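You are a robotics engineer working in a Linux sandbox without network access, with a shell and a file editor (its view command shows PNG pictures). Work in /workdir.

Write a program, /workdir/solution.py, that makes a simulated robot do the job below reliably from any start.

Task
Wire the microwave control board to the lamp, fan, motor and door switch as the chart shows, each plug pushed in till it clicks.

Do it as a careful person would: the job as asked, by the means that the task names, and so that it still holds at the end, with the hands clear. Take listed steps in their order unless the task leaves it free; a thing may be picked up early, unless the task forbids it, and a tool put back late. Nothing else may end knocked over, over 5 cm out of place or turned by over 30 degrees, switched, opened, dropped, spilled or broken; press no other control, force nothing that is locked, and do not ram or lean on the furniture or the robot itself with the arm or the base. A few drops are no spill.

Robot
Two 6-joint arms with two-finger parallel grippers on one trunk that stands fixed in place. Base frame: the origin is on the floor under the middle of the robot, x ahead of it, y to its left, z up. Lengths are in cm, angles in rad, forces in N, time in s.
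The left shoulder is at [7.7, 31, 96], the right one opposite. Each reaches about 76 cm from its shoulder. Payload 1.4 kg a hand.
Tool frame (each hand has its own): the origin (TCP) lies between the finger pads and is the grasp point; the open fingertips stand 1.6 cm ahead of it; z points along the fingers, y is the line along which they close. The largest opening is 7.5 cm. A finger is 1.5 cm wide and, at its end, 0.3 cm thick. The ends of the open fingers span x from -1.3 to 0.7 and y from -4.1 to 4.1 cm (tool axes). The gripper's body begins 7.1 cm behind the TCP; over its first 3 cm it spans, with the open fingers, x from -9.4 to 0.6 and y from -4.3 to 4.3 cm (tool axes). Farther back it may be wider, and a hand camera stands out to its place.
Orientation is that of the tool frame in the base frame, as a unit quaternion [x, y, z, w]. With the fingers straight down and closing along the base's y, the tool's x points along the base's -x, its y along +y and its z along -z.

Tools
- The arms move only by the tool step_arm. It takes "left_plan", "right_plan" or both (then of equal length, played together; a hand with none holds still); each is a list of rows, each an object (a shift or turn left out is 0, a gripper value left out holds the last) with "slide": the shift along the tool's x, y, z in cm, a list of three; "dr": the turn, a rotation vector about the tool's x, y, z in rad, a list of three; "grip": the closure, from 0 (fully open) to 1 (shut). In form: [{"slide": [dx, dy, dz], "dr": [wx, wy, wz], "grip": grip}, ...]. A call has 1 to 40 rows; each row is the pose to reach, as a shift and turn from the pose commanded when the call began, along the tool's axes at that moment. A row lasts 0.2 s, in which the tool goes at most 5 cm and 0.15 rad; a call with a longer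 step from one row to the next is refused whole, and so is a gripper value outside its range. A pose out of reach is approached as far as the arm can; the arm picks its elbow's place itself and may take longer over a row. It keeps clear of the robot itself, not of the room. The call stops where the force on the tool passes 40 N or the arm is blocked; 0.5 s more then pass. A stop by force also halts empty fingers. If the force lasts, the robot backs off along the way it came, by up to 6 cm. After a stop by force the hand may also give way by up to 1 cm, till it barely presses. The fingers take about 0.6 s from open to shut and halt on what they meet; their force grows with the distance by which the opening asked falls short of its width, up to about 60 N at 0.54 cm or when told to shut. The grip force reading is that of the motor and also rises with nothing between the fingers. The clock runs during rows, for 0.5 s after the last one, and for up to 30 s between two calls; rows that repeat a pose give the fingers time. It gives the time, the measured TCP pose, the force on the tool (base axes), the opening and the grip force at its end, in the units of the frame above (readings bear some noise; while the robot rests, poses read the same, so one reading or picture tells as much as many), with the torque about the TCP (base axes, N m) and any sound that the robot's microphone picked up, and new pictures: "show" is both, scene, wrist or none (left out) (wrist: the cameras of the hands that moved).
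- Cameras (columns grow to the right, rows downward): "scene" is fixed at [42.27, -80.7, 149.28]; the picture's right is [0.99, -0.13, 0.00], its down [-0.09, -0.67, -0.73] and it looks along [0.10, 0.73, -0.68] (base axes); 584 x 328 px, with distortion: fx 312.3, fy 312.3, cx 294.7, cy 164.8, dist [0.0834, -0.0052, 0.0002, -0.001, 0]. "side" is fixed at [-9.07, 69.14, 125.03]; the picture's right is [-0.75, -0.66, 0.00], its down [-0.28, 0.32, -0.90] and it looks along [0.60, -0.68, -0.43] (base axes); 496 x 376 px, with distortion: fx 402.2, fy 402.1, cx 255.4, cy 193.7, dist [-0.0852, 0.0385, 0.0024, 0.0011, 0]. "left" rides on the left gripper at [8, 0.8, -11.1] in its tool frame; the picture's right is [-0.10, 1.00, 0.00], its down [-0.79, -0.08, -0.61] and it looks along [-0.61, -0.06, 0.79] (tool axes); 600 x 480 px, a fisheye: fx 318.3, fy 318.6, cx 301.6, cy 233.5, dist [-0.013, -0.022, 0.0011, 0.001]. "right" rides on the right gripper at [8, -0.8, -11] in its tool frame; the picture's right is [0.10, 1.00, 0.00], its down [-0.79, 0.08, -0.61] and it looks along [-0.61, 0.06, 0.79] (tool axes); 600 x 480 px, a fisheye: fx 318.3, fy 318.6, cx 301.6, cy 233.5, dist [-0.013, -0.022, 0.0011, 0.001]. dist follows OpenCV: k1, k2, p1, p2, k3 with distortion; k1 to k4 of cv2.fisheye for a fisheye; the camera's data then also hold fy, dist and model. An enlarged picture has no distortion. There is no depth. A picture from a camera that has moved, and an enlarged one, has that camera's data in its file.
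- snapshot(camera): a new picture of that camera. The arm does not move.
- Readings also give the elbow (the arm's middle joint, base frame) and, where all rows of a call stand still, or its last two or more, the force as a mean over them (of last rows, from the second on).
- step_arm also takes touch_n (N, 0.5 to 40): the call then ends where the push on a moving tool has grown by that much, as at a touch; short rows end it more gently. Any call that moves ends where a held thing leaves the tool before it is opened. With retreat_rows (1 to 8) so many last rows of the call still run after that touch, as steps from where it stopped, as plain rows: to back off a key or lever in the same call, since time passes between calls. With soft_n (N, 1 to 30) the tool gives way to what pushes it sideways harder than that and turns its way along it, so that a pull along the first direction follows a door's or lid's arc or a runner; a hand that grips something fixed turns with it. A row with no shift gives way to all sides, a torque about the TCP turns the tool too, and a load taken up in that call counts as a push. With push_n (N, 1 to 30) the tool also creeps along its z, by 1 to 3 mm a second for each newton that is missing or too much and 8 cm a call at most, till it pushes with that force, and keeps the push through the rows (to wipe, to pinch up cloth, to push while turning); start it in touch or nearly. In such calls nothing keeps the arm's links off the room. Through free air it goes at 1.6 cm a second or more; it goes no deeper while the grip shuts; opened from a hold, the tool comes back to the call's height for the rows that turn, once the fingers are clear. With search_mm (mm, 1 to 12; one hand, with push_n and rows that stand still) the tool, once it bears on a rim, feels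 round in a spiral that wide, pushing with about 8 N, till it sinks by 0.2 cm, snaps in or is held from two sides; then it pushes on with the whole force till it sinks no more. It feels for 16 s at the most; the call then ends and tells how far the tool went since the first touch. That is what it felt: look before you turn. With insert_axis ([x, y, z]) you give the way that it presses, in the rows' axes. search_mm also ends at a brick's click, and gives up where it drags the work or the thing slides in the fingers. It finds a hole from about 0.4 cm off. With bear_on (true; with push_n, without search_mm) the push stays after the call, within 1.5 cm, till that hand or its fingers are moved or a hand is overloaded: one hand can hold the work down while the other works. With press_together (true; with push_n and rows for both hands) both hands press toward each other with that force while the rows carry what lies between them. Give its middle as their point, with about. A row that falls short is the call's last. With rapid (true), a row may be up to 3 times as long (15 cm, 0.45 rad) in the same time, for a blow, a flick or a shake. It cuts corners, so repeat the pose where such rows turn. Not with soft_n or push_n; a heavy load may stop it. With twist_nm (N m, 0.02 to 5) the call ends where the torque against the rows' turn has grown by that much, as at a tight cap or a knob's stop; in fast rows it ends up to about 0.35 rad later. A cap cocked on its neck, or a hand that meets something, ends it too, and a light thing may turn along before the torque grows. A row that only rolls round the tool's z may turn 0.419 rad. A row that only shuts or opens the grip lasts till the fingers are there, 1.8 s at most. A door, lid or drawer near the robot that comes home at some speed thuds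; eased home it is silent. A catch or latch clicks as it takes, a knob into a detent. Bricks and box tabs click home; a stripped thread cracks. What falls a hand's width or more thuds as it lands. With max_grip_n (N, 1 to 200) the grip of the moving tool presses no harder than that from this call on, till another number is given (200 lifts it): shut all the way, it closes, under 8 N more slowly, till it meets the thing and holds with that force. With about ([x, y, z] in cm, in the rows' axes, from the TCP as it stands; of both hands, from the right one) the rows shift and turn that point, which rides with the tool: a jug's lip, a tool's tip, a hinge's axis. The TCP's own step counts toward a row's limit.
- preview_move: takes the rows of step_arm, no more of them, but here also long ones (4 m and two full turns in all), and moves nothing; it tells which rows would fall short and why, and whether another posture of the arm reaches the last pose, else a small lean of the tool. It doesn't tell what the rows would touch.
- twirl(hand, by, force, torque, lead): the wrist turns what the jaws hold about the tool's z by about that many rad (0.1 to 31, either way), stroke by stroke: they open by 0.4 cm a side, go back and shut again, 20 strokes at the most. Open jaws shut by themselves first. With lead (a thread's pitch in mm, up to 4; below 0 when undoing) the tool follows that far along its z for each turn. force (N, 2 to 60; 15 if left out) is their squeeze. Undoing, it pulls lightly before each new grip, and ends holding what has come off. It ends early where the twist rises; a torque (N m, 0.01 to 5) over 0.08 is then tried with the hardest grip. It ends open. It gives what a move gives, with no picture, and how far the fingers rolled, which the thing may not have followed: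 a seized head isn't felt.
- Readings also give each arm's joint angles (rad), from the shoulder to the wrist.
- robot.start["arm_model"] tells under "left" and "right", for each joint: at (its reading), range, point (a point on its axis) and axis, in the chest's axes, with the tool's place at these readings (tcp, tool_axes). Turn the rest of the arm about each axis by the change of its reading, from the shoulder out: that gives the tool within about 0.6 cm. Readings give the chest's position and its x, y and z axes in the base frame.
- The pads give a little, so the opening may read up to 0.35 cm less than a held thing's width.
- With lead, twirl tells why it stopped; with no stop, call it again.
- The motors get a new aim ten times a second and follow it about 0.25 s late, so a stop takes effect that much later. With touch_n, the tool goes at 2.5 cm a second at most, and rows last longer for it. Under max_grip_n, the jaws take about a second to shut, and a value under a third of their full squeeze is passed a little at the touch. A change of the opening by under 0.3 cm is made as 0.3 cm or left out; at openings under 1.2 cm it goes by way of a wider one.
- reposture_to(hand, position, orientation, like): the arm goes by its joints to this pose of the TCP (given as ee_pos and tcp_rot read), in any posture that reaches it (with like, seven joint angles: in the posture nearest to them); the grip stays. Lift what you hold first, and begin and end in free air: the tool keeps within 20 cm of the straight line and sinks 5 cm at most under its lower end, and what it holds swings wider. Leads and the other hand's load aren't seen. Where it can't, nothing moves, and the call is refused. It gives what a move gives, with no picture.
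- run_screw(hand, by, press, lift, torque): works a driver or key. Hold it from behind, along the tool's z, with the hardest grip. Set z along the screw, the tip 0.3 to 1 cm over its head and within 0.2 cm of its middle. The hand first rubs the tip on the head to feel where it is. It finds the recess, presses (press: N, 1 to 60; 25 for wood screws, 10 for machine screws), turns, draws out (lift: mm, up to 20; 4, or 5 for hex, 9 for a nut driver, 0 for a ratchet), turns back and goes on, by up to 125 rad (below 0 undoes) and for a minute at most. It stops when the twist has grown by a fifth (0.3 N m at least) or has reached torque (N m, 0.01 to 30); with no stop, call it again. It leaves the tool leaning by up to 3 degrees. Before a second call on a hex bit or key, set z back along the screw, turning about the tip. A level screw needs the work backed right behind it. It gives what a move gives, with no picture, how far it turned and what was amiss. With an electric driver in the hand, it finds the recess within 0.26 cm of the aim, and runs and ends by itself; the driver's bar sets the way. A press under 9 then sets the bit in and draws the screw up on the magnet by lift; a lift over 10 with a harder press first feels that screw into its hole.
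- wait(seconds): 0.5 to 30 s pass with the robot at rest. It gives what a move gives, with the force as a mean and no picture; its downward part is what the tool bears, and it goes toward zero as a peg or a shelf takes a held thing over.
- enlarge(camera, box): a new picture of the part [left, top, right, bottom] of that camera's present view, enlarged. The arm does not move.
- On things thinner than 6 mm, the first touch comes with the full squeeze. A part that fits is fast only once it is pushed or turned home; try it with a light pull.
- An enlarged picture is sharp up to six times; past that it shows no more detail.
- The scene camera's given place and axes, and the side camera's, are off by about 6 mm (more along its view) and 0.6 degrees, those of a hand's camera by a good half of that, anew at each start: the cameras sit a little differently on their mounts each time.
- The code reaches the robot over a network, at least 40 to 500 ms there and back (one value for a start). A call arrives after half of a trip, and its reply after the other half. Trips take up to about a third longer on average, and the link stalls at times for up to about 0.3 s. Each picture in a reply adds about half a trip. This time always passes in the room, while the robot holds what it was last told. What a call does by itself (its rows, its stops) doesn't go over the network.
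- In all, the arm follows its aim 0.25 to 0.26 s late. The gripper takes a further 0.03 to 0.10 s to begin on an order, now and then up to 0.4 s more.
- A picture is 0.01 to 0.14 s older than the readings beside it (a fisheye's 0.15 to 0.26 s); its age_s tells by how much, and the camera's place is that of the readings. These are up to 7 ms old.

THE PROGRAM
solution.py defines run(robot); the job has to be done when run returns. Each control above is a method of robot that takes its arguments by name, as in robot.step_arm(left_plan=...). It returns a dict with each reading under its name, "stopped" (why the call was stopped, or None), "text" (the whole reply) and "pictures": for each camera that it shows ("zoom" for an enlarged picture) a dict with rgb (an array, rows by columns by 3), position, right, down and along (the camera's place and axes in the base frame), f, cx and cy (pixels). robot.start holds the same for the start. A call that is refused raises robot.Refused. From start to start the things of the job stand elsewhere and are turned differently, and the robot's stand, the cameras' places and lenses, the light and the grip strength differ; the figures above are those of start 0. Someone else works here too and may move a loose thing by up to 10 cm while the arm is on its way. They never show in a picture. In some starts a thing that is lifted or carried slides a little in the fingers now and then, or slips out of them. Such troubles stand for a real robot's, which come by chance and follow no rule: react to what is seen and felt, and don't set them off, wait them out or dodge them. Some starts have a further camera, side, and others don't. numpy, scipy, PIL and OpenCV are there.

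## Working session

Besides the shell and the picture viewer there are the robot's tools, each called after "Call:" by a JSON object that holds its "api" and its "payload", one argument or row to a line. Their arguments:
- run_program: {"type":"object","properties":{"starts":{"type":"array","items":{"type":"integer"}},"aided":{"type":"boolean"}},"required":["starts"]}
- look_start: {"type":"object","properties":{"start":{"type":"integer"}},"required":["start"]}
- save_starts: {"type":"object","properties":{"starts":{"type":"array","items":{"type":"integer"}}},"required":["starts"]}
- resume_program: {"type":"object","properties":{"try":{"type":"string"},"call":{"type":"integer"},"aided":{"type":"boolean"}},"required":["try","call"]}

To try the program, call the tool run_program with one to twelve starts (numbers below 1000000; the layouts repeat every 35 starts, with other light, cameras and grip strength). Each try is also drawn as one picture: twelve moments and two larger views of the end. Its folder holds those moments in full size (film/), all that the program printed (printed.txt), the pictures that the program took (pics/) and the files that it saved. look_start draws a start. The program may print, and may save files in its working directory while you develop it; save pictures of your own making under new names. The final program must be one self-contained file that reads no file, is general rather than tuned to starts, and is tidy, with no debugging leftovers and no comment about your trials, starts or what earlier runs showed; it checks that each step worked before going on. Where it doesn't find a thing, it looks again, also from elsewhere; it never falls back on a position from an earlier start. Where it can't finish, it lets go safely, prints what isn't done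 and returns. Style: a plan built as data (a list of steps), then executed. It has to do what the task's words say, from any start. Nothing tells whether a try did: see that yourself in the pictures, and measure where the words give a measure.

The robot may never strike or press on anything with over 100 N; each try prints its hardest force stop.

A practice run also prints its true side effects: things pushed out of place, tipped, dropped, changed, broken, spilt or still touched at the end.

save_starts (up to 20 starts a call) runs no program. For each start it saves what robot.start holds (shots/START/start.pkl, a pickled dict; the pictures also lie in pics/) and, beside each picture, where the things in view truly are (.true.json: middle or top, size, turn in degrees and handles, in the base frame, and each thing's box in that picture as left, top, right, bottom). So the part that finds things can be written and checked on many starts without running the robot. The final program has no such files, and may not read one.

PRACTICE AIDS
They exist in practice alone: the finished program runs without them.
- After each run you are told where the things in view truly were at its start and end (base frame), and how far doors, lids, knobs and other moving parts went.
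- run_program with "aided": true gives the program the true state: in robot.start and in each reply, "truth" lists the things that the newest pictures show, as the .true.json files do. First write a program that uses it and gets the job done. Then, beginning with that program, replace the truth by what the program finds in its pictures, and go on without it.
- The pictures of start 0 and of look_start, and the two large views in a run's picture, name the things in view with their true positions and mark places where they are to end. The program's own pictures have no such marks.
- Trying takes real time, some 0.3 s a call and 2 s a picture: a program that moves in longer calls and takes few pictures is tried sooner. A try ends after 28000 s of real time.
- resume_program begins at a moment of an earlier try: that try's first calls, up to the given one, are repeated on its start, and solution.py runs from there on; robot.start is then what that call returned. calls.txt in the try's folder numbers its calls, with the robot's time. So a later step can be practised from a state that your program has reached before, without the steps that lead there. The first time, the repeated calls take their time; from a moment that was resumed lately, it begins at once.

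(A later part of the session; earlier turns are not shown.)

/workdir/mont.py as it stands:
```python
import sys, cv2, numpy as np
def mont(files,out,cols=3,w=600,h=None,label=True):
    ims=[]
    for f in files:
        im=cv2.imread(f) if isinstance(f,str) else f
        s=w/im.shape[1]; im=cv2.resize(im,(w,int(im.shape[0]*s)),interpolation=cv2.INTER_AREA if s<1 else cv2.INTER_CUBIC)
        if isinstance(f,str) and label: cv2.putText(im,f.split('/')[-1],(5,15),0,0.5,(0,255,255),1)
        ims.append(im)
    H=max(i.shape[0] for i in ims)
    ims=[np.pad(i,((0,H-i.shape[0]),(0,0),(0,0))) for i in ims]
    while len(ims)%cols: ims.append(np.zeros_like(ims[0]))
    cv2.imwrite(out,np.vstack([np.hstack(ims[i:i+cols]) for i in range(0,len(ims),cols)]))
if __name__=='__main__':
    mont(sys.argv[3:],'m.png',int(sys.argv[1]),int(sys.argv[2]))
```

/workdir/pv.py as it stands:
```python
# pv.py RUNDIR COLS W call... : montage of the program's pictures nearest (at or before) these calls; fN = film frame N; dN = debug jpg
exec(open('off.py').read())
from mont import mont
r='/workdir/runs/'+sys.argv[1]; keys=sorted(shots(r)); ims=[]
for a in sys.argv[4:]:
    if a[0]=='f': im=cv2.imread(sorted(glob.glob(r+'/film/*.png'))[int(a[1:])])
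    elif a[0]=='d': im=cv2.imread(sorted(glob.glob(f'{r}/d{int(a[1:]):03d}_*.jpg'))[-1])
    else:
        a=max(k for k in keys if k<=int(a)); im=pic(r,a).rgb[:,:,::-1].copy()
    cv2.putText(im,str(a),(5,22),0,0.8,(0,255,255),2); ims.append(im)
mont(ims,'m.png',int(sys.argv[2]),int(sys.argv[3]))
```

View /workdir/m.png

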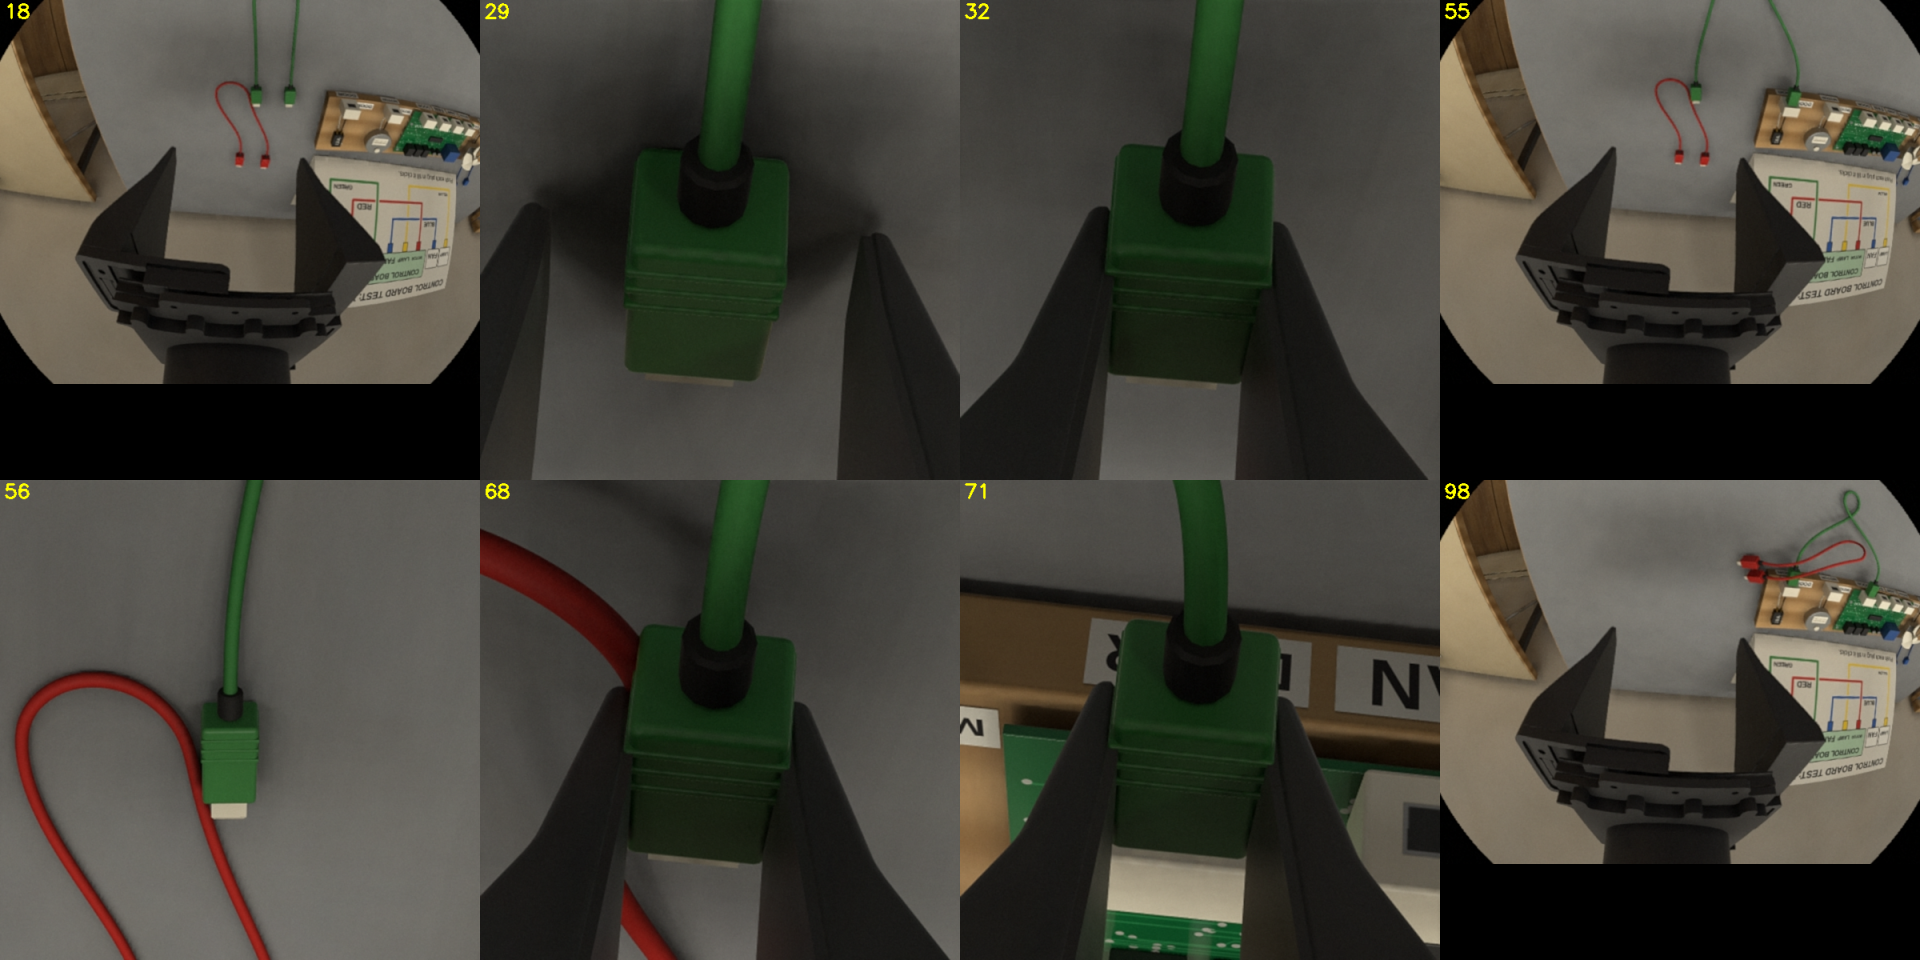

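```bash
cd /workdir && grep 'spot\|take' runs/023_start5/log.txt | awk '$1>215 && $1<460' | sed -E 's/ +/ /g' | cut -c1-100 | grep take; python3 pv.py 023_start5 4 480 181 225 226 255 256 281 282 457
```

```text
 226 take move left [50.23 12.87 31.2 ] [88.3 0.7] 0.44
 256 take move left [48.02 16.72 30.6 ] [88.6 0. ] 0.44
 282 take move left [46.66 16.44 19.5 ] [71.3 -1.8] 0.52
 313 take move left [46.26 16.42 30. ] [80.6 1.4] 0.44
 334 take move left [48.69 16.32 14.3 ] [82.7 1.5] 0.52
 363 take drag None [45.93 16.6 26.8 ] [82.4 0.5] None
 383 take move left [40.81 20.97 86.6 ] [90.5 -0.9] 0.44
 409 take move left [46.13 17.19 14.7 ] [83.6 -0.5] 0.6
 438 take drag None [49.05 16.54 3.9 ] [75.5 -3. ] None
 458 take insert left [45.9 17.99 42.6 ] [-0.7 0.1] 0.44
```

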